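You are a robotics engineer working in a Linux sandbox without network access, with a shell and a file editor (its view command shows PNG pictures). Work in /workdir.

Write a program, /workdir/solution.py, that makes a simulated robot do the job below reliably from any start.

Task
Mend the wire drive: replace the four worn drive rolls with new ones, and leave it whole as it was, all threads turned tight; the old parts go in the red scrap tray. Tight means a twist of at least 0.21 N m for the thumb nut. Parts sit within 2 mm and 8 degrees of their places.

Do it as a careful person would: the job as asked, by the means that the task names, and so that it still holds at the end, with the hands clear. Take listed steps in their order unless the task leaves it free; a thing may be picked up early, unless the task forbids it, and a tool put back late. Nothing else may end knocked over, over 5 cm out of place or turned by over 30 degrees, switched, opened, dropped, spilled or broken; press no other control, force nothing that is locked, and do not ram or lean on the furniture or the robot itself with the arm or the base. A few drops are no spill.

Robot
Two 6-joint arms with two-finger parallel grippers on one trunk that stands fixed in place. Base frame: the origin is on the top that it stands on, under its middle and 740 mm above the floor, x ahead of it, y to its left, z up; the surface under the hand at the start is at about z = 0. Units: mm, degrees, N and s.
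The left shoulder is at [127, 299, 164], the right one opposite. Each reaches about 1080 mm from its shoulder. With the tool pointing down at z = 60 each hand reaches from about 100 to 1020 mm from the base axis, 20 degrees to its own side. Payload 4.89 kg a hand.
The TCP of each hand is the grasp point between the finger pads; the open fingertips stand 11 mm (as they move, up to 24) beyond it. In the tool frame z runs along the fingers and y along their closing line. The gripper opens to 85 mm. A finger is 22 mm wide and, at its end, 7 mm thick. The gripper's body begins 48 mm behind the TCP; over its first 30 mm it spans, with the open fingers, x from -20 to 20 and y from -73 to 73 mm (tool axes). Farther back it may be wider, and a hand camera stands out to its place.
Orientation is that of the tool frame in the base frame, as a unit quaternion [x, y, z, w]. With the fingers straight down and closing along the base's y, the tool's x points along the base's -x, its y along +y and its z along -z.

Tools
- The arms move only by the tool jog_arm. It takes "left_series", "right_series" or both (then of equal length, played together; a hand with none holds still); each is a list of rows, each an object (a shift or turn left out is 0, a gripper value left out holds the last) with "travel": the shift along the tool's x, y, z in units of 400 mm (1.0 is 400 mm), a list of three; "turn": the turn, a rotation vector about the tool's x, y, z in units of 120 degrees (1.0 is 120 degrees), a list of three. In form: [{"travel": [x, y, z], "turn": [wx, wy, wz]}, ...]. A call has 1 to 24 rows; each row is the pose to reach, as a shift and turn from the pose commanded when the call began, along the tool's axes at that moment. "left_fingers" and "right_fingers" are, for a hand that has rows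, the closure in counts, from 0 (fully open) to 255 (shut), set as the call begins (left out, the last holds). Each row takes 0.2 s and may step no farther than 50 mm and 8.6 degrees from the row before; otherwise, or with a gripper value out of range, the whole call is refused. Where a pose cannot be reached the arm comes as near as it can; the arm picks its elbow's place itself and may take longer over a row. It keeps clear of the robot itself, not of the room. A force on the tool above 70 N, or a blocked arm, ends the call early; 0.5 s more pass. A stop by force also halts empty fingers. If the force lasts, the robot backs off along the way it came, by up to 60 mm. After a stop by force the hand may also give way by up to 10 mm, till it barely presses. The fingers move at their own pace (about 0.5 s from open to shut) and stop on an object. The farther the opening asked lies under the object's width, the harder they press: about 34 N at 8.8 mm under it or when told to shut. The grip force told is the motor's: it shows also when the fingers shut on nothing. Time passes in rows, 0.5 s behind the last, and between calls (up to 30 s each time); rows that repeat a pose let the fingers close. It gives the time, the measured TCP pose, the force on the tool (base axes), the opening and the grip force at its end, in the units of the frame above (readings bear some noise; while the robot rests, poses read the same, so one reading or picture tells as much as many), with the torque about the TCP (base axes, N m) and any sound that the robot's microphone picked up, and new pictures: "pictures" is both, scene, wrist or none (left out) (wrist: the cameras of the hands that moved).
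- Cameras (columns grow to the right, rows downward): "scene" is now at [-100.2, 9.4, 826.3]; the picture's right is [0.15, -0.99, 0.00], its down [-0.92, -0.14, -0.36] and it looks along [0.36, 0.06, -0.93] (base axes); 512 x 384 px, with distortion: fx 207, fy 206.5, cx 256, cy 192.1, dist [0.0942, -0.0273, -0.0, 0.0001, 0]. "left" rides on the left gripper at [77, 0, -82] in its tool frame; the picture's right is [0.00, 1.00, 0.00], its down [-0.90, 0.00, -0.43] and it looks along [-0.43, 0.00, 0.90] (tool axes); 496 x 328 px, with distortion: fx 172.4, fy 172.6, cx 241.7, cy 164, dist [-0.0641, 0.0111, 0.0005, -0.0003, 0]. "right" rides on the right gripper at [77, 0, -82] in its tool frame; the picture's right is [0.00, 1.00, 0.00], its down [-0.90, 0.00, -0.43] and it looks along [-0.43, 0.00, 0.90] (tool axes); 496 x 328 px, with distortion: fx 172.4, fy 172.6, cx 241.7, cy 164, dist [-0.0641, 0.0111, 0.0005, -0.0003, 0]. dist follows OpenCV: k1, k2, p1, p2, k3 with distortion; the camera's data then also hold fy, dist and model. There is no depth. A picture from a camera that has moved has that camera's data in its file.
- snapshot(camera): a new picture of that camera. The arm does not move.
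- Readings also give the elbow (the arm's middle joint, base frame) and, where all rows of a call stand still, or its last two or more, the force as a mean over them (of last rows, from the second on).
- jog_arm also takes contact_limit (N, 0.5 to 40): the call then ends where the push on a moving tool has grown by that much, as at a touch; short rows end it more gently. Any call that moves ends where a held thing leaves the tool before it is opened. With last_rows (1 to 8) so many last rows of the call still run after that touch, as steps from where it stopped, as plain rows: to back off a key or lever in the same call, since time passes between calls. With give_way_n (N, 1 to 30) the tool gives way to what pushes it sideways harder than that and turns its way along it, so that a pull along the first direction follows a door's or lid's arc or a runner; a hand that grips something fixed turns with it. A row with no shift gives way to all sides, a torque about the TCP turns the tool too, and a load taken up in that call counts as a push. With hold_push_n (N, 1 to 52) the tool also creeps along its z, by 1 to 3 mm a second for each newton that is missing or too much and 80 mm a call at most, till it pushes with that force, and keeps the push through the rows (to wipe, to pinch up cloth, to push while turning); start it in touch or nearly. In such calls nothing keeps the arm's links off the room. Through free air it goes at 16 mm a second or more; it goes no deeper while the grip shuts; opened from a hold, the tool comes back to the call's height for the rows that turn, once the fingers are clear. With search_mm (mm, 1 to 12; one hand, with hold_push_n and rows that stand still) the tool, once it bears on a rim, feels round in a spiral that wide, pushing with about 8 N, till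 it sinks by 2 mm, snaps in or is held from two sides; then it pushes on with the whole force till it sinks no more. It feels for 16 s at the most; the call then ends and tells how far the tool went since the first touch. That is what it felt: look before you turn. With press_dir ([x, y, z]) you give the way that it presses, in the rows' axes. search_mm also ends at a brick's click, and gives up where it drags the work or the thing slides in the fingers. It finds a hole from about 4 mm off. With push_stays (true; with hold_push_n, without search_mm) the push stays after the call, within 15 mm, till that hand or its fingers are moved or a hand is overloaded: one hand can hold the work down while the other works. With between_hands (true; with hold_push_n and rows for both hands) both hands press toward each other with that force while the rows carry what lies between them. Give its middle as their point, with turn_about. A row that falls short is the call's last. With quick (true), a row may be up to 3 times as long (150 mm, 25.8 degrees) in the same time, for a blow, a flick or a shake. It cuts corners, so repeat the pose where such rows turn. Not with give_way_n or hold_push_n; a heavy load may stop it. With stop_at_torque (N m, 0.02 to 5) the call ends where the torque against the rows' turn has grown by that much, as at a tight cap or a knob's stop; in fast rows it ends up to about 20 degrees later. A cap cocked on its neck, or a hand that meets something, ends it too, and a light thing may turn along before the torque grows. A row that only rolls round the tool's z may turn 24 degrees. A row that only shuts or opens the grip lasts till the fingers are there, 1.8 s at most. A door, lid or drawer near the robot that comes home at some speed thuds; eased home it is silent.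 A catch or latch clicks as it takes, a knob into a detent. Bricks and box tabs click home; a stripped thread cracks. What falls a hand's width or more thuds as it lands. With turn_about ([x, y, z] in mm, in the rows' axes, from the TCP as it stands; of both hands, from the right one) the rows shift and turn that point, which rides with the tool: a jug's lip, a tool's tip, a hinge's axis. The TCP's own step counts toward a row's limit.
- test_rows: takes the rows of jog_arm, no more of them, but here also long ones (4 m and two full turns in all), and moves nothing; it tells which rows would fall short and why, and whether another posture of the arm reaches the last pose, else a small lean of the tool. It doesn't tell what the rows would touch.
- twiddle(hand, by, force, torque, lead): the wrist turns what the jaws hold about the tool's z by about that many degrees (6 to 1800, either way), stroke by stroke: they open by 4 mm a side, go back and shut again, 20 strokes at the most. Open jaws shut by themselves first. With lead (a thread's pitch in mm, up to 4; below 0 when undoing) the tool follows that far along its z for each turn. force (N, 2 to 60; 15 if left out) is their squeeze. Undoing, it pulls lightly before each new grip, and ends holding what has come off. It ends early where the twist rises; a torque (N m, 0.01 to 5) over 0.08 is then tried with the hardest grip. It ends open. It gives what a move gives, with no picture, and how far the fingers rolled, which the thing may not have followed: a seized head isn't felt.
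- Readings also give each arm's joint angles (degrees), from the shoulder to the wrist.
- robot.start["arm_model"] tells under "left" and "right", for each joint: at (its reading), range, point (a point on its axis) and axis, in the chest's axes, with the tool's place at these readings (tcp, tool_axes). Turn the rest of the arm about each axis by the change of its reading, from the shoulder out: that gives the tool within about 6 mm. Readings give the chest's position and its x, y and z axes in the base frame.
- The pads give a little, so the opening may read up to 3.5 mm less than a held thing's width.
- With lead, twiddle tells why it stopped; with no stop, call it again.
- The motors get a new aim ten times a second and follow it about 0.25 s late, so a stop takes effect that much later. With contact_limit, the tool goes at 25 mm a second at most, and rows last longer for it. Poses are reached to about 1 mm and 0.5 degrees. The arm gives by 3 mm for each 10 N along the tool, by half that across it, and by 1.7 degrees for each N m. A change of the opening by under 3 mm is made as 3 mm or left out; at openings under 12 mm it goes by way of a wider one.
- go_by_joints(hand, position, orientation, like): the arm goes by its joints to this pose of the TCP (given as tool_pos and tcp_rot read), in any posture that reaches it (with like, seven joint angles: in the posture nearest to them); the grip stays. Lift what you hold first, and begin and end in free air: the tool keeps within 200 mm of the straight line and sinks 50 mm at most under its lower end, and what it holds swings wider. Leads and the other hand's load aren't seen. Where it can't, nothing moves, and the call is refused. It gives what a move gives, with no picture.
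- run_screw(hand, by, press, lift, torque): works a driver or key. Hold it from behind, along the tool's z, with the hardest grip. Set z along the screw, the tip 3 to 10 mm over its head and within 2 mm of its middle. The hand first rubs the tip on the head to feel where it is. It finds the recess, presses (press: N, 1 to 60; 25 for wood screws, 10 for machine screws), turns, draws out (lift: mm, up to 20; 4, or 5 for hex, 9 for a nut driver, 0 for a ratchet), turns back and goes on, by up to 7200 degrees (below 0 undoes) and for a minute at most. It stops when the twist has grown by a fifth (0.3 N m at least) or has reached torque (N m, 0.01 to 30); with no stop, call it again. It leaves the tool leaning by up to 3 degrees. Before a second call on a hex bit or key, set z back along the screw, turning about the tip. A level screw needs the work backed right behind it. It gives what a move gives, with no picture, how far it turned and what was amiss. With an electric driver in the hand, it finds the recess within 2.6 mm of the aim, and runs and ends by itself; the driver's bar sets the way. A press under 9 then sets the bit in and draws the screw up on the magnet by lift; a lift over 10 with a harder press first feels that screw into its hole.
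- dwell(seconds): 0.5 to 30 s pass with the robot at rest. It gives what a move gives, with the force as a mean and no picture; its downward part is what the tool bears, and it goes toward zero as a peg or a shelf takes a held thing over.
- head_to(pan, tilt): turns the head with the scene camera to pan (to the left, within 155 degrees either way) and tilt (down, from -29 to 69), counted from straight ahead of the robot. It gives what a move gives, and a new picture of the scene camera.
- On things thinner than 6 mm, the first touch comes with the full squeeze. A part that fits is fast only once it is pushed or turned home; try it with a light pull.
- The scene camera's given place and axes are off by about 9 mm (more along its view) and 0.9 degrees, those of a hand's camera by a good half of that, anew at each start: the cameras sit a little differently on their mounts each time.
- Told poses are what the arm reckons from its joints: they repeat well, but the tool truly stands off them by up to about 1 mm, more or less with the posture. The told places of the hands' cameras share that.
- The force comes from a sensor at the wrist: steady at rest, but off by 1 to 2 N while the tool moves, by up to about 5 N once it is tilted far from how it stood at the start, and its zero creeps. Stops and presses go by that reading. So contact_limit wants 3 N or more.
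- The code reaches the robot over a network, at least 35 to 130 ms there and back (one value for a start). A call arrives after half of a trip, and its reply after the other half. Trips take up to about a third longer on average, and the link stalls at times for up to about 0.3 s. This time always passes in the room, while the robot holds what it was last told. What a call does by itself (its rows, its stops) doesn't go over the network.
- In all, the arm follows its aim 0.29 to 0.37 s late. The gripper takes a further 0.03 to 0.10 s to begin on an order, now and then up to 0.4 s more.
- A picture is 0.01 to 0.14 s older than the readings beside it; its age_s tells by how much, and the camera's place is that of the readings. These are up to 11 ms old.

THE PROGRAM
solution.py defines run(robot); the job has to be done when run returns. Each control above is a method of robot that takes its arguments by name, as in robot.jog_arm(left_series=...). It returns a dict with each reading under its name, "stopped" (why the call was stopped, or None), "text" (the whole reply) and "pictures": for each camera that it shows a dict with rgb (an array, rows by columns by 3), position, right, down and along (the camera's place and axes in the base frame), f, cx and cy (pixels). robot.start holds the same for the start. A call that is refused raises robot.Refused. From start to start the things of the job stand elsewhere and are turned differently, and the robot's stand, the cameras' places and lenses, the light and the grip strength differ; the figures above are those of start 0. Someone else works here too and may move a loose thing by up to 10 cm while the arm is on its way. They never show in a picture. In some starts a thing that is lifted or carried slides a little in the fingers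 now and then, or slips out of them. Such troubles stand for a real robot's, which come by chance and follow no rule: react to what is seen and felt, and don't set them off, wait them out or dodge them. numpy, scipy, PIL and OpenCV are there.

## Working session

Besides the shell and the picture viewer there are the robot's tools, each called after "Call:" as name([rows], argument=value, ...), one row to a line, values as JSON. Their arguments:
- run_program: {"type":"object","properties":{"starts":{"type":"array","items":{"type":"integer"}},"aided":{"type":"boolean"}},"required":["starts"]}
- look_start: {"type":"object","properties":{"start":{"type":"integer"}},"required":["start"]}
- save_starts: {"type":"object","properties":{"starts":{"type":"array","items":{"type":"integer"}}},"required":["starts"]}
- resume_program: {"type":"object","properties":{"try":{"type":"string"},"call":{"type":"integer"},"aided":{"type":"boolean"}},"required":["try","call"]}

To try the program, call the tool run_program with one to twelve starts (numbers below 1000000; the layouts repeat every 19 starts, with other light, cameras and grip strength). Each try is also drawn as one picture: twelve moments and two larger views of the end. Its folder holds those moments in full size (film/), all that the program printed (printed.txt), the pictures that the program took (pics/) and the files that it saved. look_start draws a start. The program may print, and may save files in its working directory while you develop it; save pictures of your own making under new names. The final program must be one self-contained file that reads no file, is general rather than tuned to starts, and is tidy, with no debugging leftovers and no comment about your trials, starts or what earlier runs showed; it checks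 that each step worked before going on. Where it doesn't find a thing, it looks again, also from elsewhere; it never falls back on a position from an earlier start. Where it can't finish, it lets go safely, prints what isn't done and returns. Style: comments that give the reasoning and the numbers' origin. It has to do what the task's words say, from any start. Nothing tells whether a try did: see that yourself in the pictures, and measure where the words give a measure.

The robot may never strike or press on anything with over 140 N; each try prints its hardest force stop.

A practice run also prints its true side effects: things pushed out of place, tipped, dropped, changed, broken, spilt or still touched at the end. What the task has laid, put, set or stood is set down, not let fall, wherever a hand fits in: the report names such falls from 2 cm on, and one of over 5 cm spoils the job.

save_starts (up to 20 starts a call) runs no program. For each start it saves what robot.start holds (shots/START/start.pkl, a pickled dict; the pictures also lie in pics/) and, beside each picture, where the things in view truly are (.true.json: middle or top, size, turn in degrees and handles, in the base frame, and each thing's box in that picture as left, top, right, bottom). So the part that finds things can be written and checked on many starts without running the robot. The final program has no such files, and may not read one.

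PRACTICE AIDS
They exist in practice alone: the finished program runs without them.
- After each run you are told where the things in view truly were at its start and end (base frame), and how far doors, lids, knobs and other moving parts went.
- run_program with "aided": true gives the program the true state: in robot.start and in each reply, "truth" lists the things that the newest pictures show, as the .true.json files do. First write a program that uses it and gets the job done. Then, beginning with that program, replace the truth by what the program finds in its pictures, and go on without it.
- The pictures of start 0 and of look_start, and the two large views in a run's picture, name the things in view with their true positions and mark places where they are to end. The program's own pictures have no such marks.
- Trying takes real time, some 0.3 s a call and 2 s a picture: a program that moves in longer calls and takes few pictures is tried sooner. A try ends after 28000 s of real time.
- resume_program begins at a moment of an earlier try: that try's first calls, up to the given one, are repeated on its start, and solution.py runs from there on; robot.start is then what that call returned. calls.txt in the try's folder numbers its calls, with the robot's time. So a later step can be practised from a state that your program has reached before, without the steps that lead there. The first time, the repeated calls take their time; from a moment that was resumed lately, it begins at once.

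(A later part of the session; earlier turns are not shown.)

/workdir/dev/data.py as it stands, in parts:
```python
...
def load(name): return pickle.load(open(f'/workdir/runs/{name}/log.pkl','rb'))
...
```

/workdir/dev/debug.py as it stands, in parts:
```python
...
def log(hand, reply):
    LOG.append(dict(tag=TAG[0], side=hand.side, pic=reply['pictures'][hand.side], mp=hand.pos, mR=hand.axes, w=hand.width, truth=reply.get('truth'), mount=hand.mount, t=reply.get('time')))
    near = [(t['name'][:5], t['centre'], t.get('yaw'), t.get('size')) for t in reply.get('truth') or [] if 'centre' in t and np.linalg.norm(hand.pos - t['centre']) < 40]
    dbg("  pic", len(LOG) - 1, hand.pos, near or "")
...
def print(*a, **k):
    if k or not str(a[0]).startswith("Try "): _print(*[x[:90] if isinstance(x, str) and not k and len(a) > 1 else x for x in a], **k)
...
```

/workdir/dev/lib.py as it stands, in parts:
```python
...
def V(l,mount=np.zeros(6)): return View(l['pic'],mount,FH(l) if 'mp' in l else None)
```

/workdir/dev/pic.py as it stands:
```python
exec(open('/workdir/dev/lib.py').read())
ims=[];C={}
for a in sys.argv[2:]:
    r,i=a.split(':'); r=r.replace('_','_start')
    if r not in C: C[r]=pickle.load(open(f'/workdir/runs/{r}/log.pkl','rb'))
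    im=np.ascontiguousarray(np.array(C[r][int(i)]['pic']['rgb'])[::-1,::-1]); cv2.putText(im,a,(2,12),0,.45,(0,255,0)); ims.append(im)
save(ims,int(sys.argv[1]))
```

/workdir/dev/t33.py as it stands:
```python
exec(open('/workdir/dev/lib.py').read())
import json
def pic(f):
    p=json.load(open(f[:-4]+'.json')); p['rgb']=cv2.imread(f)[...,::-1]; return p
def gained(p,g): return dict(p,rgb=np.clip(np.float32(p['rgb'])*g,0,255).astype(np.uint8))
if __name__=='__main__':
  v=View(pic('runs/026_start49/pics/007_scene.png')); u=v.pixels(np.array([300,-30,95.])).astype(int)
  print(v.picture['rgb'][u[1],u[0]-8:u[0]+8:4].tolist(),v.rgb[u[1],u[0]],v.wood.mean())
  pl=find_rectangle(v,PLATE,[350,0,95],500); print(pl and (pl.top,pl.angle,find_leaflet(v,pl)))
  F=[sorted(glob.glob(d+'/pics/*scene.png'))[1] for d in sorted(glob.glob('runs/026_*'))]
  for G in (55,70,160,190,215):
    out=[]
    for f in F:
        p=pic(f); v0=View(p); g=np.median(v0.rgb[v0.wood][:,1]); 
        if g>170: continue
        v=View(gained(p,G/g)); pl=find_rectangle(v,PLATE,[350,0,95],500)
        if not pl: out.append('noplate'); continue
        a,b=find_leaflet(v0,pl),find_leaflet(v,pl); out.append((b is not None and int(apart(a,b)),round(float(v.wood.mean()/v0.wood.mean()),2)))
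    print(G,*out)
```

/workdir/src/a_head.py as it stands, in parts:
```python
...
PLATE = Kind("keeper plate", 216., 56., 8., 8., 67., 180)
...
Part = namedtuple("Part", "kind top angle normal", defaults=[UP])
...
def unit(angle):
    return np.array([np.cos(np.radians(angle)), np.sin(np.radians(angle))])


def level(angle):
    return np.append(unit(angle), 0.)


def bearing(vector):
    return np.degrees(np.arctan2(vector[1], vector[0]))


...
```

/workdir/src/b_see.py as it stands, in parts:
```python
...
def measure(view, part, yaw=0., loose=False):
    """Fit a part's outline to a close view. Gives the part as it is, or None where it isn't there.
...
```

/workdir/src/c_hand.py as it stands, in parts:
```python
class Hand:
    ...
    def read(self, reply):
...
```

```bash
cd /workdir && cat src/f_grip.py
```

```text
# The look before a grip is taken from this far above it: the fingers are then higher than anything loose.
HOVER = 50.
# A part is carried with its underside this high: just clear of the tray's rim.
CARRY = 41.
# A part is lowered till it bears, by this much more at most than it should need.
OVERRUN = 12.


def grip_pose(part, yaw, tilt=0.):
    """The part's side is to meet the pads 5 mm from their tips. A leaning pad dips one corner, so the part goes
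    towards that corner, and the pad is raised by as much as it still dips."""
    cos, sin = unit(tilt)
    aside = 6 * sin / cos
    dip = 5 * cos + (FINGER_HALF - abs(aside)) * abs(sin) - 5
    # Where the part slopes from one finger to the other, both have to get down to its lower side.
    slope = abs(part.normal @ level(yaw + 90)) * part.kind.width / 2
    spot = middle(part) + abs(part.normal[2]) * (part.kind.rim / 2 - 4 + dip - slope) * UP
    return Pose(spot - tool_axes(yaw, tilt) @ [aside, 0, GRIP_HEIGHT + 4], yaw, tilt)


class Handler(Mover):
    """Grips loose parts and sets them down."""

    def __init__(self, robot):
        super().__init__(robot)
        self.failures = []
        self.astray = None
        self.plate_turn = 0.

    def lose(self, kind, point, why):
        """Note that a part has to be searched for round a point, and give the trouble to raise."""
        self.astray = kind, point
        return Trouble(f"the {kind.name} {why}")

    @contextmanager
    def attempt(self, pose):
        """A pose at which trouble comes up is remembered, so that the next try goes another way."""
        self.failures.append((self.hand, pose))
        yield
        self.failures.pop()

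    def failures_at(self, point):
        return [(hand, pose) for hand, pose in self.failures if np.linalg.norm(pose.pos - point) < 30]

    def bad_record(self, hand, pose):
        """A cost for each failure at the same place, the higher the more alike the poses are."""
        return sum(40 * (hand is other) + 40 * (pose.tilt == tilt) + 100 * (abs(wrap(pose.yaw - yaw, 180)) < 25)
                   for other, (_, yaw, tilt) in self.failures_at(pose.pos))

    def locate(self, kind, near):
        """The part of a kind that is nearest to a place. Worn rolls count only outside the tray."""
        def wanted():
            return [part for part in self.room.all(kind) if kind is not WORN or not self.room.in_tray(part.top)]

        if wanted() or self.survey(wanted):
            return min(wanted(), key=lambda part: apart(part.top, near))
        raise Trouble("the scrap tray isn't to be seen") if kind is TRAY else self.lose(kind, near, "isn't to be seen")

    def choose_grip(self, part, turn=None):
        """Switch to the best hand for a part and give its pose. Where there is room that is upright, and with the
        part's angle at turn from the yaw, so that it can be fitted without being gripped anew."""
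        kind, options = part.kind, []
        twists = np.arange(0, 360, 180 if kind is PLATE else 15)
        for hand, tilt, twist in product(self.hands, (0, 15, -15, 30, -30, 45, -45), twists):
            yaw = part.angle - (turn or 0) + twist
            # Across a part that leans, the fingers have to close level.
            if kind is not PLATE and abs(part.normal @ level(yaw + 90)) > .2:
                continue
            pose = hand.lapped(grip_pose(part, yaw, tilt))
            room = self.clearance(hand, [backed(pose, by) for by in (0, 20, HOVER)], kind.opening, without=part)
            # Balls and boxes are up to 4 mm too large. Still, any overlap costs more than gripping twice, and that
            # costs more than changing hands.
            if room > -4:
                indirect = turn is not None and (tilt or (kind.period and twist % kind.period))
                cost = (100 * bool(indirect) + abs(tilt) + 50 * (hand is not self.hand) + self.bad_record(hand, pose)
                        + 3 * max(15 - room, 0) + 50 * max(2 - room, 0) + abs(pose.yaw - self.hand.aim.yaw) / 10)
                options.append((cost, hand, pose))
        for cost, hand, pose in sorted(options, key=lambda option: option[0]):
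            self.switch(hand)
            way = [raised(hand.aim, 100), raised(pose, 150), raised(pose, -3)]
            if hand.reaches(way) and self.way_to(backed(pose, HOVER), kind.opening):
                dbg("  grip", hand.side, round(cost), pose.pos, round(pose.yaw), pose.tilt, len(options))  #D
                return pose
            dbg("  unreachable", hand.side, round(cost), pose.pos, round(pose.yaw), pose.tilt)  #D
        self.room.forget(part)
        raise self.lose(kind, part.top, "lies where no hand gets round it")

    def drag(self, part):
        """Press on a part with nearly shut fingers and draw it into the open: the pads hold better than the bench."""
        kind, room, width, options = part.kind, self.room, part.kind.length / 4, []

        def space(shift):
            spaces = [room.open_space(middle(part) + spine(kind, part.angle) + shift * t) for t in (.25, .5, .75, 1)]
            return np.mean(spaces) + np.min(spaces, 1).mean()

        shift = max((60 * level(angle) for angle in range(0, 360, 30)), key=space)
        touch = middle(part) + np.interp(abs(part.normal[2]), [0, .5], [kind.width, kind.rim]) / 2 * UP
        for hand, tilt, yaw in product(self.hands, (0, 20, -20, 40, -40), part.angle + np.arange(0, 360, 30)):
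            tip = tool_axes(yaw, tilt) @ [FINGER_HALF * np.sign(tilt), 0, finger_reach(width)]
            start, end = (hand.lapped(Pose(touch - tip + shift * t, yaw, tilt)) for t in (.15, 1))
            spare = self.clearance(hand, [backed(start, HOVER), start, end], width)
            if spare > -2 and abs(end.yaw - start.yaw) < 1:
                options.append((abs(tilt) + 30 * (hand is not self.hand) - 5 * min(spare, 12), hand, start, end))
        for _, hand, start, end in sorted(options, key=lambda option: option[0]):
            self.switch(hand)
            if hand.reaches([raised(start, 150), start, end]) and self.way_to(backed(start, HOVER), width):
                self.go(backed(start, HOVER), width)
                if hand.move(backed(start, -OVERRUN), 3, contact_limit=4):
                    dbg("  drag", hand.pos - start.pos, shift, round(start.yaw), start.tilt)  #D
                    # 7 N is some times the weight of the heaviest part, the plate's 2.7 N.
                    hand.move(at(hand.aim, end.pos, hand.pos[2]), 3, hold_push_n=7, contact_limit=25)
                    hand.sync()
                return

    def pick(self, kind, near, turn=0.):
        """Pick a loose part up. It may have been moved since it was seen, so the grip rests on a last close look."""
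        for _ in range(8):
            part = self.locate(kind, near)
            rough = self.choose_grip(part, turn)
            hand = self.hand
            self.go(backed(rough, HOVER), kind.opening)
            part = self.confirm(part)
            if not part:
                continue
            pose = self.choose_grip(part, turn)
            if self.hand is hand and apart(pose.pos, rough.pos) < 10 and abs(pose.yaw - rough.yaw) < 12:
                self.go(backed(pose, HOVER - 20))
                self.grasp(part, pose)
                self.inspect_grip(bore=kind is NEW)
                hand.move(raised(pose, CARRY), 15)
                return
        raise Trouble(f"the {kind.name} could not be pinned down")

    def confirm(self, part):
        """Look at a part from where the hand is. Gives it as measured, or None if it isn't there."""
        view = self.look(part.top)
        there = [other for other in self.room.all(part.kind) if apart(other.top, part.top) < 24]
        if not there:
            return None
        self.room.forget(there[0])
        exact = measure(view, there[0])
        if exact:
            self.room.add(exact)
        return exact

    def grasp(self, part, pose):
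        """Feel down round a part and grip it. The 6 N of a touch are well over the sensor's 2 N of error."""
        hand, kind = self.hand, part.kind
        with self.attempt(pose):
            if hand.move(pose, 4, contact_limit=6) and hand.pos[2] > pose.pos[2] + 2.5:
                raise Trouble(f"the fingers met something on their way round the {kind.name}")
            # 10 mm under the part's width gives the full squeeze; the pads then give by up to 3.5 mm.
            hand.fingers(kind.width - 10)
            dbg("  grasp", kind.name, hand.pos - pose.pos, hand.width)  #D
            if abs(hand.width - kind.width) > 4.5:
                raise Trouble(f"the fingers did not close on the {kind.name}")
        self.hold(part)

    def hold(self, part):
        """Note how a part sits in the fingers, which have centred it between them."""
        hand = self.hand
        offset = (part.top - hand.pos) @ hand.axes * [1, 0, 1]
        turn = part.angle - hand.yaw
        if part.kind is PLATE:
            # The plate looks the same from both ends, so only how it was last let go tells which way round it is.
            turn = 180. * round((self.room.drive.angle + self.plate_turn - hand.yaw) / 180)
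        hand.held = Held(part.kind, offset, turn, wrap(hand.aim.tilt - lean(part, hand.yaw)))
        self.room.forget(part)

    def inspect_grip(self, bore=False):
        """Measure the part in the fingers, and give how far it is from where it was taken to be.
        A roll's bore shows its angle only over the bare bench."""
        hand, held = self.hand, self.hand.held
        normal = -tool_axes(hand.yaw, hand.tilt - held.tilt)[:, 2]
        guess = Part(held.kind, hand.pos + hand.axes @ held.offset, hand.yaw + held.turn, normal)
        part = measure(hand.view(), guess, hand.yaw, loose=True)
        if not part:
            return np.inf
        turn = part.angle - hand.yaw if bore else held.turn
        hand.held = Held(held.kind, (part.top - hand.pos) @ hand.axes, turn, hand.tilt - lean(part, hand.yaw))
        dbg("  held", hand.held.offset, round(wrap(turn, held.kind.period or 360), 2), round(hand.held.tilt, 2), "moved", hand.held.offset - held.offset)  #D
        return np.linalg.norm(hand.held.offset - held.offset)

    def pose_for(self, part, yaw):
        """The pose that brings the held part to a place."""
        held = self.hand.held
        tilt = wrap(held.tilt + lean(part, yaw))
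        return self.hand.lapped(Pose(part.top - tool_axes(yaw, tilt) @ held.offset, yaw, tilt))

    def end_hold(self):
        held, self.hand.held = self.hand.held, None
        if held.kind is PLATE:
            self.plate_turn = self.hand.yaw + held.turn - self.room.drive.angle
        return held.kind

    def release(self, rise=HOVER):
        """Open by no more than the 4 mm a side that the wire guides leave, and rise."""
        hand = self.hand
        hand.fingers(self.end_hold().width + 8)
        hand.move(raised(hand.aim, rise), 15)

    def lower(self, part, yaw):
        """Lower the held part to a place, till it bears."""
        hand, pose = self.hand, self.pose_for(part, yaw)
        self.go(raised(pose, CARRY))
        with self.attempt(pose):
            if not hand.move(raised(pose, 8), 5, contact_limit=8):
                hand.move(raised(pose, -OVERRUN), 1.5, contact_limit=6)
            dbg("  set down", hand.pos - pose.pos, round(pose.tilt))  #D
            if hand.pos[2] > pose.pos[2] + 12:
                raise Trouble(f"something lies where the {part.kind.name} was to go")

    def set_down(self, part, yaw):
        self.lower(part, yaw)
        self.room.add(part._replace(angle=yaw + self.hand.held.turn))
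        self.release()

    def next_lie(self, spot, yaw):
        """How the held part is to be laid on a spot (flat or on its rim), and the grip that follows. The hand can
        lean by 45 degrees either way, and each new grip brings the part that much nearer to upright."""
        kind, tilt = self.hand.held.kind, self.hand.held.tilt
        quarters, sense = round(abs(tilt) / 92), np.sign(tilt)
        normal = -tool_axes(yaw, -90 * quarters * sense)[:, 2]
        z = (kind.height - kind.rim / 2, kind.width / 2, kind.rim / 2)[quarters]
        part = Part(kind, np.array([*spot[:2], z]) + normal * kind.rim / 2, yaw, normal)
        return part, grip_pose(part, yaw, sense * max(abs(tilt) - 90 * quarters - 45, -45) if quarters else 0.)

    def spots(self, hand, kind):
        """Bare bench where a hand has room round a part, as margin, place and yaw. Wide margins come first, with a
        lane round the drive for the parts still to be carried; among these, what is near the hand and the drive."""
        drive = self.room.drive
        for margin, lane, turn in (50, 90, 45), (35, 70, 30), (25, 25, 15), (12, 12, 15):
            options = [hand.lapped(Pose(spot, angle + half, 0.)) for angle in drive.angle + np.arange(0, 180, turn)
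                       for spot in self.room.bare_spots(kind, angle, margin, lane) for half in (0, 180)]
            options.sort(key=lambda o: apart(o.pos, drive.top) + apart(o.pos, hand.pos) + abs(o.yaw - hand.aim.yaw) / 5)
            for option in options:
                if self.clearance(hand, [raised(option, kind.height + GRIP_HEIGHT)], kind.opening) > margin / 3:
                    yield margin, option.pos, option.yaw

    def free_spot(self):
        """The first spot at which the held part can be laid down as it is held, and be gripped again."""
        hand, kind = self.hand, self.hand.held.kind
        for margin, spot, yaw in self.spots(hand, kind):
            part, regrip = self.next_lie(spot, yaw)
            poses = [self.pose_for(part, yaw), regrip]
            if self.bad_record(hand, poses[0]) > 40 or self.clearance(hand, poses, kind.opening) < margin / 4:
                continue
            way = [raised(pose, z) for pose in poses for z in (130, -OVERRUN)]
            if hand.reaches(way) and self.way_to(raised(poses[0], CARRY)):
                return spot, yaw
        raise Trouble(f"there is no free spot for the {kind.name}")

    def go_to_free_spot(self):
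        """Things may have been moved meanwhile, so the spot is chosen again after a look from close by."""
        spot, yaw = self.free_spot()
        for _ in range(3):
            self.go(raised(self.pose_for(self.next_lie(spot, yaw)[0], yaw), CARRY))
            self.look(spot)
            planned = spot
            spot, yaw = self.free_spot()
            if apart(spot, planned) < 70:
                break
        return spot, yaw

    def put_aside(self):
        """Set the held part down upright on the bench, and see that it stays so. Gives where."""
        hand, kind = self.hand, self.hand.held.kind
        spot, yaw = self.go_to_free_spot()
        part, regrip = self.next_lie(spot, yaw)
        self.astray = kind, spot
        if part.normal[2] < .5:
            self.lower(part, yaw)
            self.release(8)
            hand.move(raised(regrip, 10))
            self.grasp(part, regrip)
            hand.move(raised(regrip, CARRY), 15)
            return self.put_aside()
        self.set_down(part, yaw)
        self.go(raised(regrip, HOVER))
        if not self.confirm(part):
            raise Trouble(f"the {kind.name} doesn't lie as it was set down")
        self.astray, self.failures = None, []
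        return spot

    def search(self, kind, near):
        """Find a part that has gone astray, however it lies. Gives it or None, and the close views of it.

        The likeliest places get a close look, first round where it was lost and then all over the bench. A part in
        the open scores over 0.68. One on the drive scores little more than what only looks like it, so it is
        taken only when nothing better turns up, and each grip that has failed there counts against it."""
        room, tried, matches = self.room, [], [(0., None, [])]
        room.parts = [part for part in room.parts if not kind is part.kind is PLATE]
        around = (0, 130), (-230, 0), (230, 0), (0, -170), (400, -120), (400, 120), (-200, 200), (-250, -220)
        for spot in [near] + [placed(room.drive, [*xy, 0]) for xy in around]:
            from_afar = Matcher(self.look_from_all_sides(spot, 110, 220), kind, room)
            for _ in range(3):
                score, suspect = from_afar.best(spot, 230, tried)
                if score < .45:
                    break
                place = middle(suspect)
                tried.append(place)
                views = self.look_from_all_sides(place, 90, place[2] + 50 + kind.length / 2.7)
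                score, part = Matcher(views, kind, room).best(place, int(25 + kind.length / 6))
                dbg("  suspect", place, "->", round(score, 2), part and (middle(part), part.normal))  #D
                if score > .68:
                    return part, views
                if score > .55:
                    matches.append((score - .03 * len(self.failures_at(part.top)), part, views))
        return max(matches, key=lambda match: match[0])[1:]
```

```bash
cd /workdir && cat src/dd_stray.py src/e_move.py; cat dev/lib.py dev/debug.py dev/ed.py
```

```text
def outline_of(kind):
    """Points round a part, and their outward normals."""
    normals = polygon(20, 1.)
    if kind is not PLATE:
        return normals * kind.width / 2, normals
    sides = np.roll(PLATE_CORNERS, -1, 0) - PLATE_CORNERS
    which = np.repeat(range(4), [3, 7, 3, 7])
    shares = np.concatenate([(np.arange(count) + .5) / count for count in (3, 7, 3, 7)])
    return PLATE_CORNERS[which] + shares[:, None] * sides[which], normals[5 * which]


def clear_of(points, places):
    return np.all([np.linalg.norm(points - place, axis=1) > 25 for place in places], 0)


class Matcher:
    """Finds a part however it lies, in views from several sides: by its colour inside its outline and edges on it."""

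    def __init__(self, views, kind, room):
        self.views, self.kind, self.room, self.standing = views, kind, room, room.standing()
        self.likeness = [np.maximum(view.likeness(kind), (view.tint() < -.25) & (kind is NUT)) for view in views]
        self.edges = [view.edges() for view in views]
        # Parts of the same kind that are accounted for are blanked out.
        for part, (view, likeness) in product(room.parts + room.seated(), zip(views, self.likeness)):
            if part.kind is kind:
                cv2.fillConvexPoly(likeness, np.int32(view.pixels(circle(middle(part), kind.width / 2)).round()), 0)

    def over_views(self, values, points):
        """The mean over the views that see each point; one more, blank view favours what many of them see."""
        values = np.where([hidden(view.eye, points + 6 * UP, self.standing) for view in self.views], np.nan, values)
        return np.nansum(values, 0) / (np.isfinite(values).sum(0) + 1)

    def scores(self, centres, axes):
        """How well the views bear out the part at some poses. Rolls have a second edge, that of the bore."""
        kind = self.kind
        flat, outward = outline_of(kind)
        across, normal = axes[:, :, :2].transpose(0, 2, 1), axes[:, None, :, 2] * kind.rim / 2
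        rim, out, tangent = centres[:, None] + flat @ across, outward @ across, outward[:, ::-1] * [-1, 1] @ across
        values = []
        for view, likeness, edges in zip(self.views, self.likeness, self.edges):
            eye = (view.eye - centres)[:, None] @ axes
            face = np.sign(eye[..., 2:]) * normal
            lift = -np.sign(((eye[..., :2] - flat) * outward).sum(-1, keepdims=True)) * face
            run = (view.pixels(rim + tangent) - view.pixels(rim)) @ [1, 1j]
            lines = [rim + lift] + [rim + face - 11 * out] * (kind in (NEW, WORN))
            edge = ndimage.map_coordinates(edges, np.moveaxis(view.pixels(np.array(lines)), -1, 0)[::-1], order=1)
            edge = np.average((edge * np.exp(-2j * np.angle(run))).real, 0, [2, 1][:len(lines)])
            inside = view.sample(likeness, rim - 3 * out + lift / 2)
            # The root makes support all round worth more than a strong edge on one side.
            support = np.average(np.sqrt(np.nan_to_num(inside) * np.maximum(edge + .05, 0)), 1, abs(run) + 1e-9)
            values.append(np.where(np.isnan(inside).mean(1) < .6, support, np.nan))
        return self.over_views(values, centres) * self.odds(centres, axes[:, 2, 2], rim[:, ::5])

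    def odds(self, centres, upright, rims):
        """A part doesn't sink into things, and needs one to lean on or to lie above the bench; a small one that leans
        also needs a footing. Mostly it lies flat. On bare bench away from the next workplace, and in the tray,
        nothing can be mistaken for it, and it may well have fallen onto its seat."""
        room, reach, flat = self.room, self.kind.length / 2 + 4, upright > .9999
        foot = rims[np.arange(len(rims)), rims[..., 2].argmin(1)] - 14 * UP
        rims, familiar = rims.reshape(-1, 3), read_chart(room.familiar, centres)
        depth = -np.minimum(gaps(rims, self.standing), np.minimum(rims[:, 2] - 4, 0)).reshape(len(centres), -1)
        rests = (gaps(centres, room.boxes()) < reach) | (centres[:, 2] < reach) & (flat | (abs(upright) < .5))
        rests &= (familiar > 0) & (flat | (self.kind is PLATE) | (foot[:, 2] < 0) | (gaps(foot, room.boxes()) < 8))
        on_wood = (read_chart(room.bare, centres) > 10) & (familiar > 25) & (centres[:, 2] < 26)
        likely = on_wood & (room.open_space(centres) > 10) | room.in_tray(centres, -15) & (centres[:, 2] < 26)
        for seat in set(SEATS[self.kind]) - set(room.fitted):
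            likely |= room.on_seat(centres, seat) & flat
        # Part of an outline is always hidden or faint: 1.7 lets two fifths of it do where nothing else is like it.
        return rests * (depth.mean(1) < 1.5) * np.where(flat, 1.08, 1) * np.select([likely, on_wood], [1.7, 1.3], 1)

    def best(self, near, half, tried=()):
        """The best match round a place, and its score. Poses are drawn where all views show the part's colour,
        half of them flat; the best are kept and shaken, less and less."""
        kind, random = self.kind, np.random.default_rng(0)
        if len(self.views) < 2:
            return 0., None
        points = random.uniform([*(near[:2] - half), 3], [*(near[:2] + half), 118], (600 * half, 3))
        votes = np.array([view.sample(like, points) for view, like in zip(self.views, self.likeness)])
        likely = np.nansum(votes, 0) > 1
        points = points[likely][self.over_views(votes[:, likely], points[likely]) > .4]
        if not len(points):
            return 0., None
        chances = (self.odds(points, 1, points[:, None]) * clear_of(points, tried)) ** 5 + 1e-9
        found = []
        for leaning in (0, 1):
            centres = random.choice(points, 4000, p=chances / chances.sum()) + random.normal(0, [7, 7, 3], (4000, 3))
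            turns = Rotation.from_euler("xz", random.uniform(0, [90 * leaning, 360], (4000, 2)), degrees=True)
            for step in np.geomspace(kind.length / 12, .3, 11):
                scores = self.scores(centres, turns.as_matrix()) * clear_of(centres, tried)
                kept = np.argsort(-scores)[:int(min(50 * step, 150))]
                shift, twist = random.normal(0, step, (2, 900, 3)) * (np.arange(900) >= len(kept))[:, None]
                twist *= [2 * leaning / kind.width, 2 * leaning / kind.length, 2 / kind.length]
                drawn = np.resize(kept, 900)
                centres, turns = centres[drawn] + shift, turns[drawn] * Rotation.from_rotvec(twist)
            found.append((scores.max(), self.as_part(centres[0], turns[0].as_matrix())))
        return max(found, key=lambda match: match[0])

    def as_part(self, centre, axes):
        kind, normal = self.kind, self.top_side(centre, axes[:, 2])
        if abs(normal[2]) > .9999 and centre[2] < 16 and self.room.open_space(centre[None])[0] > kind.width / 2:
            # The match is good to 2 mm only, but the height of what lies flat on the bench is known.
            centre[2] = kind.height - kind.rim / 2 if normal[2] > 0 else kind.rim / 2
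        return Part(kind, centre + normal * kind.rim / 2, bearing(axes[:, 0] if kind is PLATE else normal), normal)

    def top_side(self, centre, normal):
        """A new roll has its red ring on top, and a nut its brass neck below. Other parts have two like faces."""
        kind = self.kind
        if kind in (WORN, PLATE):
            return normal * np.sign(normal[2])
        across, evidence = np.linalg.svd([normal])[2][1:], 0.
        for view in self.views:
            facing = (view.eye - centre) @ normal / np.linalg.norm(view.eye - centre)
            radius, out, mark = (14.7, 6, view.tint() > .1) if kind is NEW else (7, 10, view.tint() > -.15)
            ring = centre + np.sign(facing) * out * normal + polygon(16, radius) @ across
            seen = view.sample(mark, ring[~hidden(view.eye, ring, self.standing)])
            evidence += facing * np.nansum(seen - (.4 if kind is NEW else .8))
        return normal if evidence >= 0 else -normal


# Heights of the TCP at which a held part clears these.
OVER_DRIVE, OVER_LEAFLET = 165., 330.


def at(pose, point, z):
    return pose._replace(pos=np.array([*point[:2], z]))


def along_way(start, way, step):
    return (pose for a, b in zip([start] + way, way) for pose in line(a, b, step))


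class Mover:
    """Moves the working hand about the bench, and looks with its camera."""

    def __init__(self, robot):
        self.robot = robot
        self.hands = [Hand(robot, "left"), Hand(robot, "right")]
        self.hand = None
        self.room = Room(self.hands)

    def switch(self, hand):
        """Let a hand take over, and park the other."""
        if hand is not self.hand:
            if self.hand:
                self.withdraw()
                self.hand.park()
            self.hand = hand
            hand.unpark()

    def switch_if_better(self, suits):
        self.switch(max(self.hands, key=lambda hand: (suits(hand), hand is self.hand)))

    def withdraw(self):
        self.go(Pose(placed(self.room.drive, [0, 0, 300]), 0., 0.))
        self.hand.ready()

    def clearance(self, hand, poses, width, held=None, without=None):
        """The least room at some poses, from each of which the hand also has to be able to rise over the drive."""
        if not all(hand.in_range(pose) and hand.in_range(at(pose, pose.pos, OVER_DRIVE)) for pose in poses):
            return -np.inf
        return self.room.gap(np.vstack([hand.body(pose, width, held) for pose in poses]), hand, without)

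    def ways(self, start, goal):
        """Straight, or up, over and down at one of three heights, with a detour at most."""
        detours = [self.room.drive.top, (start.pos[0], goal.pos[1]), (goal.pos[0], start.pos[1])]
        halfway = Pose(None, (start.yaw + goal.yaw) / 2, 0.)
        heights = sorted({max(start.pos[2], goal.pos[2], z) for z in (0, OVER_DRIVE, OVER_LEAFLET)})
        return [[goal]] + [[at(start, start.pos, z), *via, at(goal, goal.pos, z), goal]
                           for z in heights for via in [[]] + [[at(halfway, point, z)] for point in detours]]

    def carrying_ways(self, start, goal):
        """A part that falls on an edge bounces away, while one that falls a little way onto the bench stays there.
        So it is best carried out of the drive by the nearest side, and then low round it."""
        kind, drive = self.hand.held.kind, self.room.drive
        low, high = sorted((start, goal), key=lambda pose: pose.pos[2])
        # The lane runs 10 to 25 mm outside the drive's base.
        end, front, back = 148 + kind.length / 2, 72 + kind.width / 2, -126 - kind.width / 2
        along, across, _ = (high.pos - drive.top) @ turned([0, 0, drive.angle])
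        corners = [placed(drive, [*xy, 0]) for xy in product((-end, end), (front, back))]
        ways = self.ways(start, goal)
        for out, side in product((0, 20, 45), range(3)):
            door = [(along, front + out), (-end - out, across), (end + out, across)][side]
            door = placed(drive, [*door, 0])
            for via in [[]] + [[corner] for corner in corners]:
                way = [high, at(high, door, high.pos[2])] + [at(high, xy, low.pos[2]) for xy in [door] + via] + [low]
                ways.append(way[1:] if high is start else way[-2::-1])

        def risk(way):
            # Height summed along the way; over things it counts five times as much as over bare wood.
            path = np.vstack([pose.pos + spine(kind, pose.yaw)[::3] for pose in along_way(start, way, 15.)])
            space = self.room.open_space(path) - kind.width / 2
            return path[:, 2] @ np.interp(space, [0, kind.width + 10], [5, 1])

        return sorted(ways, key=risk)

    def way_to(self, goal, width=None):
        """The best way that is clear, or None."""
        hand = self.hand
        start, goal, widest = hand.aim, hand.lapped(goal), max(hand.width, width or 0)

        def room_at(pose):
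            return self.room.gap(hand.body(pose, widest, hand.held), hand) if hand.in_range(pose, 172) else -50.

        def is_clear(way, slack):
            # 10 mm to spare, but less next to an end that has less itself.
            return all(room_at(pose) + slack > min(10, *(room + .1 * apart(pose.pos, end.pos) for end, room in ends))
                       for pose in along_way(start, way, 10.)) and hand.reaches(way)

        ends = [(pose, room_at(pose)) for pose in (start, goal)]
        ways = self.carrying_ways(start, goal) if hand.held else self.ways(start, goal)
        # The second round uses up most of the spare room.
        return next((way for slack, way in product((1, 8), ways) if is_clear(way, slack)), None)

    def go(self, goal, width=None):
        hand, way = self.hand, self.way_to(goal, width)
        dbg("  go", hand.side[0], [(*p.pos.round().astype(int).tolist(), round(p.yaw)) for p in way or [goal]], round(goal.tilt))  #D
        if not way:
            raise Trouble("there is no clear way")
        for pose in way:
            if pose is way[-1] or np.linalg.norm(pose.pos - hand.aim.pos) + abs(pose.yaw - hand.aim.yaw) > 1:
                hand.move(pose, width=width)
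                hand.trim()

    def go_to_first(self, poses):
        """Go to the first of some poses that has room round it, with empty fingers opened out of the picture."""
        hand = self.hand
        for pose in poses:
            if self.clearance(hand, [pose], 85, hand.held) > 10 and hand.reaches([at(pose, pose.pos, 200), pose]):
                with suppress(Trouble):
                    self.go(pose, None if hand.held else 85)
                    return True
        return False

    def over(self, point, z, yaw):
        """The pose that puts the camera straight above a point."""
        return self.hand.lapped(Pose(np.array([*point[:2], z]) + CAMERA_ASIDE * level(yaw), yaw, 0.))

    def look(self, centre, half=200):
        """Take a picture, and take in what it shows within half of centre."""
        view = self.hand.view()
        self.room.note(view, centre, half, self.hand.held)
        self.room.chart(view)
        dbg("  parts", [(p.kind.name[0], *p.top[:2].round().astype(int).tolist(), round(p.angle)) for p in self.room.parts])  #D
        return view

    def look_from_all_sides(self, point, distance, z):
        """Views of a point from four sides; from nearer or higher where there is no room."""
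        views = []
        for side in np.array([-135, -45, 45, 135]) * (1 if self.hand.aim.yaw < 0 else -1):
            tries = product((z, z + 40, z + 90), (distance, distance / 2), (side, side - 30, side + 30))
            if self.go_to_first(self.over(point - back * level(yaw), height, yaw) for height, back, yaw in tries):
                views.append(self.hand.view())
                self.room.chart(views[-1])
        return views

    def survey(self, enough):
        """Look over the bench from four high places, and from more till enough is found."""
        spots = (-200, 0), (0, 110), (250, 50), (150, -170), (-120, -150), (-200, 130), (400, -50), (250, 160)
        for count, xy in enumerate(spots, 1):
            spot = placed(self.room.drive, [*xy, 0])
            if self.go_to_first(self.over(spot, 320, yaw) for yaw in (0, 90, -90, 180)):
                self.look(spot, 380)
            if count >= 4 and enough():
                return True
        return False

    def look_ahead(self):
        """A scene picture that shows the keeper plate and, if any does, the leaflet; and where that plate is."""
        found = None
        for pan in (0, 30, -30):
            scene = View(self.robot.head_to(pan=pan, tilt=66)["pictures"]["scene"])
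            plate = find_rectangle(scene, PLATE, [350, 0, PLATE_TOP], 500)
            if plate:
                found = scene, plate
                if find_leaflet(scene, plate) is not None:
                    break
        if not found:
            raise Trouble("the wire drive isn't to be seen")
        return found

    def get_bearings(self):
        """With both arms out of the picture, find the drive; then calibrate on it and chart the bench."""
        for hand in self.hands:
            hand.park()
        scene, seen = self.look_ahead()
        LOG.append(dict(side="scene", pic=scene.picture, tag="scene"))  #D
        room = self.room
        room.place_drive(seen)
        for hand in self.hands:
            self.switch(hand)
            if not any(self.calibrate_hand(z) for z in (160, 180, 200)):
                raise Trouble(f"the {hand.side} camera could not be calibrated")
        # The scene camera is off by more than the hands' are now: turn it till it shows the plate where they do.
        rays = [(part.top - scene.eye) @ scene.axes for part in (seen, room.drive)]
        scene.remount(np.append(np.zeros(3), np.degrees(np.cross(*rays) / (rays[0] @ rays[1]))))
        room.place_furniture(scene, room.drive)
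        self.survey(lambda: len(room.all(NEW)) >= 4 and room.all(TRAY))

    def calibrate_hand(self, z):
        """Views from two heights and with the wrist turned all ways tell the camera's errors from the plate's place."""
        hand, drive = self.hand, self.room.drive
        self.go(self.over(drive.top, 300, drive.angle - 90))
        views = [hand.view()]
        drive = find_rectangle(views[0], PLATE, drive.top, 250) or drive
        for along, turn in hand.sign * np.array([(-72, 90), (-72, 0), (72, 0), (72, -90), (0, -180)]):
            self.go(self.over(placed(drive, [along, 0, 0]), z, drive.angle - 90 + turn))
            views.append(hand.view())
        found = calibrate(views, drive)
        if found:
            hand.mount, hand.drive = found
            self.room.place_drive(hand.drive)
        return bool(found)
import sys,glob,pickle,time; sys.path.insert(0,'/workdir/dev')
for f in sorted(glob.glob('/workdir/src/*.py')): exec(compile(open(f).read(),f,'exec'))
dbg=lambda *a:None
np.set_printoptions(precision=2,suppress=True,linewidth=220)
def save(ims,cols,out='v/a.png'):
    h=max(i.shape[0] for i in ims); w=max(i.shape[1] for i in ims); M=np.zeros((h*((len(ims)+cols-1)//cols),w*cols,3),np.uint8)
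    for k,i in enumerate(ims):
        i=np.clip(np.nan_to_num(i),0,255); M[k//cols*h:k//cols*h+i.shape[0],k%cols*w:k%cols*w+i.shape[1]]=i if i.ndim==3 else i[...,None]
    cv2.imwrite('/workdir/'+out,M[...,::-1])
def rgbplan(v,c,half,step): return np.dstack([v.plan(v.rgb[...,k],np.array(c,float),half,step)[0] for k in range(3)])[::-1,::-1]
class FH:
    def __init__(s,l): s.pos=np.array(l['mp']); s.axes=np.array(l['mR']); s.width=l['w']
def V(l,mount=np.zeros(6)): return View(l['pic'],mount,FH(l) if 'mp' in l else None)


import pickle, traceback
np.set_printoptions(precision=2, suppress=True, linewidth=200)
LOG, TAG, LAST = [], ["start"], {}
def dbg(*a):
    with open('dbg.txt', 'a') as f: print(*a, file=f)
def log(hand, reply):
    LOG.append(dict(tag=TAG[0], side=hand.side, pic=reply['pictures'][hand.side], mp=hand.pos, mR=hand.axes, w=hand.width, truth=reply.get('truth'), mount=hand.mount, t=reply.get('time')))
    near = [(t['name'][:5], t['centre'], t.get('yaw'), t.get('size')) for t in reply.get('truth') or [] if 'centre' in t and np.linalg.norm(hand.pos - t['centre']) < 40]
    dbg("  pic", len(LOG) - 1, hand.pos, near or "")
_print = print
def print(*a, **k):
    if k or not str(a[0]).startswith("Try "): _print(*[x[:90] if isinstance(x, str) and not k and len(a) > 1 else x for x in a], **k)
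_run = run
def run(robot):
    try: _run(robot)
    except Exception: dbg(traceback.format_exc()); print(traceback.format_exc()[-300:])
    pickle.dump(LOG, open('log.pkl', 'wb'))
import glob
def path(k): return glob.glob(f'/workdir/src/{k}_*.py')[0] if len(k)<=2 else k
def sub(k,a,b,n=1):
    f=path(k); s=open(f).read(); assert s.count(a)>=1,(f,a); open(f,'w').write(s.replace(a,b,n))
def cut(k,a,b,new):
    f=path(k); s=open(f).read(); i=s.index(a); j=s.index(b,i) if b else len(s); open(f,'w').write(s[:i]+new+s[j:])
```

```bash
cd /workdir && cat dev/t34.py; cat dev/f.sh; grep -n -i "plate" runs/032_start50/dbg.txt | cut -c1-200 | head -60; grep -n "pic 5[4-9]\|pic 6[0-9]" runs/032_start50/dbg.txt | cut -c1-220
```

```text
__name__='x'; exec(open('/workdir/dev/t33.py').read())
import re
def nums(s): return [float(x) for x in re.findall(r'-?\d+\.?\d*',s)]
K={k.name:k for k in (NEW,WORN,NUT,PLATE)}
for run in 56,57,60,62,65,66:
    d=f'runs/025_start{run}'; L=pickle.load(open(d+'/log.pkl','rb')); T=open(d+'/dbg.txt').readlines()
    c=nums([l for l in T if l.startswith('calibrate')][1]); drive=Part(PLATE,np.array([*c[6:8],95.]),c[8])
    v0=V(L[14]); g0=np.median(v0.rgb[v0.wood][:,1]); base=None
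    for G in (g0,55,190):
        W=lambda l:V(dict(l,pic=gained(l['pic'],G/g0)),l['mount'])
        cal=calibrate([W(l) for l in L[7:13]],drive._replace(top=drive.top+[2,-2,0]))
        parts=[sorted((p.kind.name[0],int(round(p.top[0]/25))) for p in find_parts(W(l),l['mp'],380)) for l in L[13:17]]
        trays=sum(bool(find_rectangle(W(l),TRAY,[*l['mp'][:2],30],440)) for l in L[13:17])
        ms=[]
        for line in T:
            if line.startswith('  pic'): i=int(line.split()[1])
            if line.startswith('  measure'):
                k=K[line.split('measure ')[1].split(' [')[0]]; x=nums(line); yaw=bearing(L[i]['mR'][:,1])-90
                if x[5]<.3: continue
                m=measure(W(L[i]),Part(k,np.array(x[:3])+[1,-1,0],x[3]),yaw,loose=abs(x[2]-round(x[2]))>.005)
                ms.append((k.name[0],m and m.top,m and m.angle))
        if base is None: base=cal,parts,ms; print(run,'G',g0,[len(p) for p in parts],trays); continue
        e=[(np.linalg.norm(a[1]-b[1]),abs(wrap(a[2]-b[2],60))) for a,b in zip(ms,base[2]) if a[1] is not None and b[1] is not None]
        print('  ',G,'cal',cal and (cal[1].top-base[0][1].top)[:2],'parts',[len(p) for p in parts],trays,'lost',[a[0] for a,b in zip(ms,base[2]) if a[1] is None and b[1] is not None],'max',np.max(e,0),flush=True)
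#!/bin/bash
# f.sh RUN_START from,to [width]
sed -n "$2p" /workdir/runs/${1/_/_start}/dbg.txt | grep -v "^  parts\|^  pic" | sed 's/np.float64//g;s/array//g;s/Kind(name=\([^,]*\),[^)]*)/\1/;s/  */ /g' | cut -c1-${3:-150}
74:  grasp keeper plate [ 0.04  0.34 -0.1 ] 55.9
83:  measure keeper plate [ 514.47 -184.5     8.    134.8     0.  ] 0.75
259:STEP fit (Kind(name='keeper plate', length=216.0, width=56.0, height=8.0, rim=8.0, opening=67.0, period=180), (0, 0, 95.0)) 878
264:  measure keeper plate [ 508.73 -178.76    8.    134.78    0.  ] 0.5
267:  grasp keeper plate [-0.33 -0.64 -0.  ] 55.9
269:  measure keeper plate [ 507.94 -179.5     8.44  134.69   -0.11] 0.27
273:  measure keeper plate [250.18  68.31 126.37  90.14   0.06] 0.3
275:  seat keeper plate (0.0, 0.0, 0) [ 0.26 -0.23 19.37] 0.01
277:  measure keeper plate [250.41  70.32 117.84  90.09   0.04] 0.29
279:  seat keeper plate (0.0, 0.0, 0.5) [ 0.6  -0.23 19.44] -0.01
281:  measure keeper plate [249.01  69.54 117.96  90.6    0.16] 0.28
283:  seat keeper plate (0.0, 0.0, -0.5) [ 0.27  0.02 19.56] -0.14
285:  measure keeper plate [248.87  69.86 118.07  89.57   0.05] 0.29
287:  seat keeper plate (1.5, 0.0, 0) [ 0.08  0.51 19.77] -0.07
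289:  measure keeper plate [251.35  69.36 118.22  90.48  -0.34] 0.28
291:  seat keeper plate (0.0, 1.5, 0) [-0.18  0.43 19.72] -0.15
293:  measure keeper plate [249.    70.3  118.08  89.98   0.16] 0.29
295:  seat keeper plate (-1.5, 0.0, 0) [-0.22  0.07 19.78] -0.15
297:  measure keeper plate [247.77  69.82 118.31  90.45   0.14] 0.29
299:  seat keeper plate (-0.0, -1.5, 0) [-0.15 -0.4  19.61] -0.15
301:  measure keeper plate [249.59  68.78 118.09  89.95  -0.  ] 0.28
303:  seat keeper plate (3.0, 0.0, 0) [-0.13  0.32 19.09] 0.33
305:  measure keeper plate [252.81  68.96 117.95  89.92   0.07] 0.28
307:  seat keeper plate (2.1, 2.1, 0) [ 0.18  0.8  19.95] -0.15
309:  measure keeper plate [251.7   70.58 117.19  89.9   -0.4 ] 0.29
311:  seat keeper plate (0.0, 3.0, 0) [ 0.4  -0.06 19.9 ] 0.33
313:  measure keeper plate [249.86  71.32 117.52  89.91   0.16] 0.3
315:  seat keeper plate (-2.1, 2.1, 0) [-0.34  0.08 19.41] -0.15
317:  measure keeper plate [247.53  70.75 118.11  89.9   -0.38] 0.26
319:  seat keeper plate (-3.0, 0.0, 0) [-0.18 -0.39 19.93] 0.33
321:  measure keeper plate [246.95  70.75 118.06  89.89   0.15] 0.29
323:  seat keeper plate (-2.1, -2.1, 0) [ 0.15  0.04 19.45] -0.15
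325:  measure keeper plate [247.68  67.8  117.82  89.83  -0.08] 0.28
327:  seat keeper plate (-0.0, -3.0, 0) [ 0.49  0.12 19.42] 0.33
329:  measure keeper plate [248.81  65.7  117.89  89.87   0.06] 0.28
331:  seat keeper plate (2.1, -2.1, 0) [-0.3   0.18 19.59] -0.16
333:  measure keeper plate [251.64  66.86 118.18  89.84   0.12] 0.28
335:TROUBLE the keeper plate does not go onto its seat [252.   68.2 130.4] 963.8
336:STEP fit (Kind(name='keeper plate', length=216.0, width=56.0, height=8.0, rim=8.0, opening=67.0, period=180), (0, 0, 95.0)) 964
345:  measure keeper plate [ 536.64 -139.2     8.      0.25   -0.  ] 0.62
350:  measure keeper plate [ 536.51 -139.53    8.      0.24   -0.  ] 0.63
353:  grasp keeper plate [ 0.19 -0.27  0.4 ] 55.9
355:  measure keeper plate [ 536.75 -139.8     8.41  180.15   -0.13] 0.52
359:  measure keeper plate [248.74  69.23 126.14  89.88   0.03] 0.53
361:  seat keeper plate (0.0, 0.0, 0) [0.03 0.18 0.84] -0.15
363:  measure keeper plate [249.22  70.02  95.9   89.87   0.07] 0.69
252:  pic 54 [326.5  31.5 154.8] 
256:  pic 55 [325.9 108.2 159.9] 
262:  pic 56 [ 510.9 -185.2   71.2] 
268:  pic 57 [ 508.4 -179.4   21. ] [('keepe', [514.0, -185.0, 4.0], -45.0, [216.0, 56.0, 8.0])]
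272:  pic 58 [250.7  69.8 138.8] [('keepe', [251.0, 62.0, 122.0], -90.0, [216.0, 56.0, 8.0])]
276:  pic 59 [250.7  71.  130.4] [('keepe', [251.0, 63.0, 113.0], -90.0, [216.0, 56.0, 8.0])]
280:  pic 60 [249.4  70.2 130.4] [('keepe', [249.0, 62.0, 113.0], -89.0, [216.0, 56.0, 8.0])]
284:  pic 61 [249.2  70.3 130.3] [('keepe', [249.0, 62.0, 113.0], -90.0, [216.0, 56.0, 8.0])]
288:  pic 62 [251.4  69.6 130.5] [('keepe', [251.0, 62.0, 114.0], -89.0, [216.0, 56.0, 8.0])]
292:  pic 63 [249.3  70.7 130.3] [('keepe', [249.0, 63.0, 114.0], -90.0, [216.0, 56.0, 8.0])]
296:  pic 64 [248.3  70.2 130.7] [('keepe', [248.0, 62.0, 114.0], -89.0, [216.0, 56.0, 8.0])]
300:  pic 65 [250.1  69.1 130.7] [('keepe', [250.0, 61.0, 114.0], -90.0, [216.0, 56.0, 8.0])]
304:  pic 66 [252.9  69.3 130.1] [('keepe', [253.0, 62.0, 113.0], -90.0, [216.0, 56.0, 8.0])]
308:  pic 67 [252.1  71.6 129.3] [('keepe', [252.0, 64.0, 112.0], -90.0, [216.0, 56.0, 8.0])]
312:  pic 68 [250.   73.6 129.9] [('keepe', [250.0, 66.0, 113.0], -90.0, [216.0, 56.0, 8.0])]
316:  pic 69 [248.   73.8 130.2] [('keepe', [248.0, 66.0, 113.0], -90.0, [216.0, 56.0, 8.0])]
```

```bash
cd /workdir && python dev/pic.py 2 032_50:56 032_50:57 032_50:58 032_74:38 && echo ok
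```

```text
ok
```

View /workdir/v/a.png

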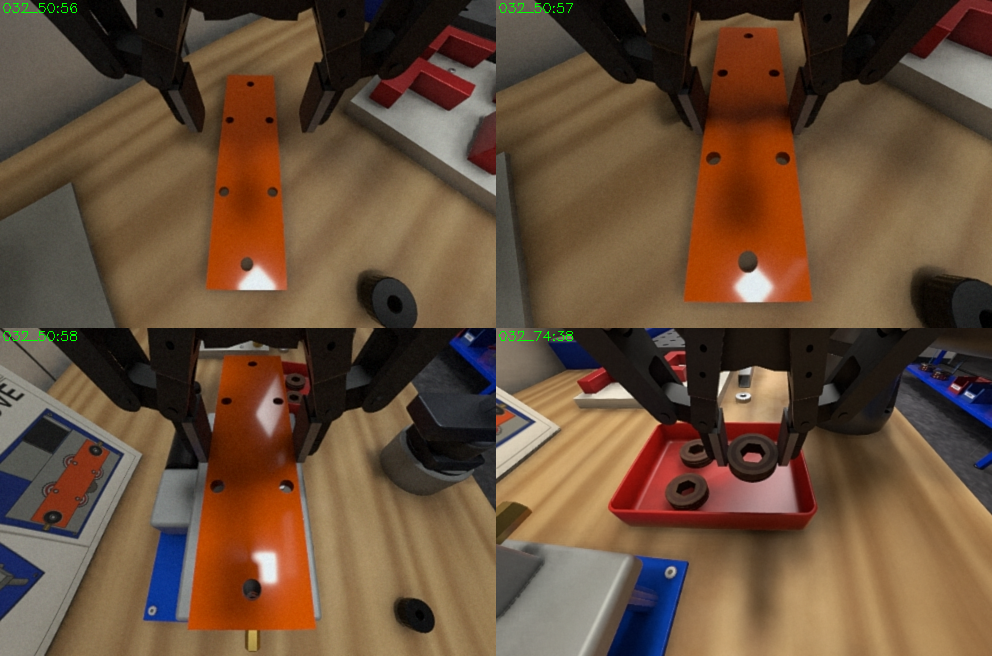

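```bash
cd /workdir && cat > dev/t35.py <<'E'
exec(open('/workdir/dev/lib.py').read())
import re
def nums(s): return [float(x) for x in re.findall(r'-?\d+\.?\d*',s)]
for d in sys.argv[1:]:
    d='runs/'+d.replace('_','_start'); L=pickle.load(open(d+'/log.pkl','rb')); T=open(d+'/dbg.txt').readlines()
    n=0
    for line in T:
        if line.startswith('  pic'): i=int(line.split()[1])
        if line.startswith('  measure keeper'):
            x=nums(line); yaw=bearing(L[i]['mR'][:,1])-90; v=V(L[i],L[i]['mount'])
            tr=[t for t in L[i]['truth'] or [] if t['name'].startswith('keep')]
            out=[]; t0=time.time()
            dbg=lambda *a: out.append((round(float((a[2][:2]-x[:2])@unit(x[3])),1),float(a[3])))
            for s in (-12,-8,-4,0,4,8,12):
                measure(v,Part(PLATE,np.array(x[:3])+s*level(x[3]),x[3]),yaw,loose=abs(x[2]-round(x[2]))>.005)
            print(d[5:],i,tr and round(float((np.array(tr[0]['centre'][:2])-x[:2])@unit(x[3])),1),out,round((time.time()-t0)/7,2)); n+=1
            if n>5: break
E
OMP_NUM_THREADS=1 python dev/t35.py 032_50 032_51 032_74
```

```text
032_start50 22 -0.0 [(-12.0, 0.5), (-8.0, 0.5), (0.0, 0.75), (0.0, 0.75), (0.0, 0.75), (8.0, 0.47), (19.7, 0.47)] 0.03
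032_start50 56 -8.1 [(-12.2, 0.51), (-8.2, 0.61), (-8.2, 0.61), (-0.0, 0.5), (4.0, 0.5), (-8.2, 0.61), (-8.2, 0.61)] 0.03
032_start50 57 -8.2 [(-8.6, 0.44), (-8.6, 0.44), (-8.6, 0.44), (0.0, 0.27), (4.0, 0.3), (8.0, 0.3), (12.0, 0.3)] 0.03
032_start50 58 -6.3 [(-12.0, 0.25), (-7.0, 0.51), (-7.0, 0.51), (0.0, 0.3), (3.9, 0.3), (8.0, 0.29), (12.0, 0.29)] 0.03
032_start50 59 -7.3 [(-8.0, 0.52), (-8.0, 0.52), (-8.0, 0.52), (0.0, 0.29), (4.0, 0.3), (8.0, 0.31), (12.0, 0.32)] 0.03
032_start50 60 -7.5 [(-7.7, 0.51), (-7.7, 0.51), (-7.7, 0.51), (0.0, 0.28), (3.9, 0.28), (8.0, 0.29), (12.0, 0.29)] 0.03
032_start51 22 0.1 [(-12.0, 0.5), (-8.0, 0.49), (0.0, 0.72), (0.0, 0.72), (0.0, 0.72), (8.0, 0.44), (19.3, 0.44)] 0.03
032_start51 60 0.1 [(-12.3, 0.48), (-12.3, 0.48), (0.0, 0.59), (0.0, 0.59), (0.0, 0.59), (0.0, 0.59), (12.0, 0.49)] 0.03
032_start51 61 1.1 [(-12.8, 0.25), (-11.9, 0.26), (0.0, 0.53), (0.0, 0.53), (4.0, 0.28), (8.0, 0.29), (12.0, 0.31)] 0.03
032_start51 62 0.5 [(-12.0, 0.26), (-8.1, 0.26), (0.0, 0.52), (0.0, 0.52), (4.0, 0.28), (8.0, 0.31), (12.0, 0.31)] 0.03
032_start51 63 0.2 [(-17.9, 0.39), (-8.0, 0.38), (-0.0, 0.69), (-0.0, 0.69), (-0.0, 0.69), (9.4, 0.49), (9.4, 0.49)] 0.03
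032_start74 22 -0.6 [(-12.0, 0.5), (0.0, 0.72), (0.0, 0.72), (0.0, 0.72), (0.0, 0.72), (0.0, 0.72), (19.4, 0.44)] 0.03
032_start74 82 -1.0 [(-0.0, 1.0), (-0.0, 1.0), (-0.0, 1.0), (-0.0, 1.0), (-0.0, 1.0), (-0.0, 1.0), (-0.0, 1.0)] 0.03
032_start74 83 0.5 [(-11.9, 0.32), (-8.0, 0.31), (-0.0, 0.53), (-0.0, 0.53), (-0.0, 0.53), (8.0, 0.28), (11.9, 0.25)] 0.03
032_start74 84 -0.2 [(-12.0, 0.32), (-8.0, 0.31), (-0.0, 0.51), (-0.0, 0.51), (-0.0, 0.51), (7.9, 0.28), (15.4, 0.28)] 0.03
032_start74 85 -0.8 [(-11.9, 0.51), (-0.0, 0.69), (-0.0, 0.69), (-0.0, 0.69), (-0.0, 0.69), (-0.0, 0.69), (17.8, 0.44)] 0.03
```

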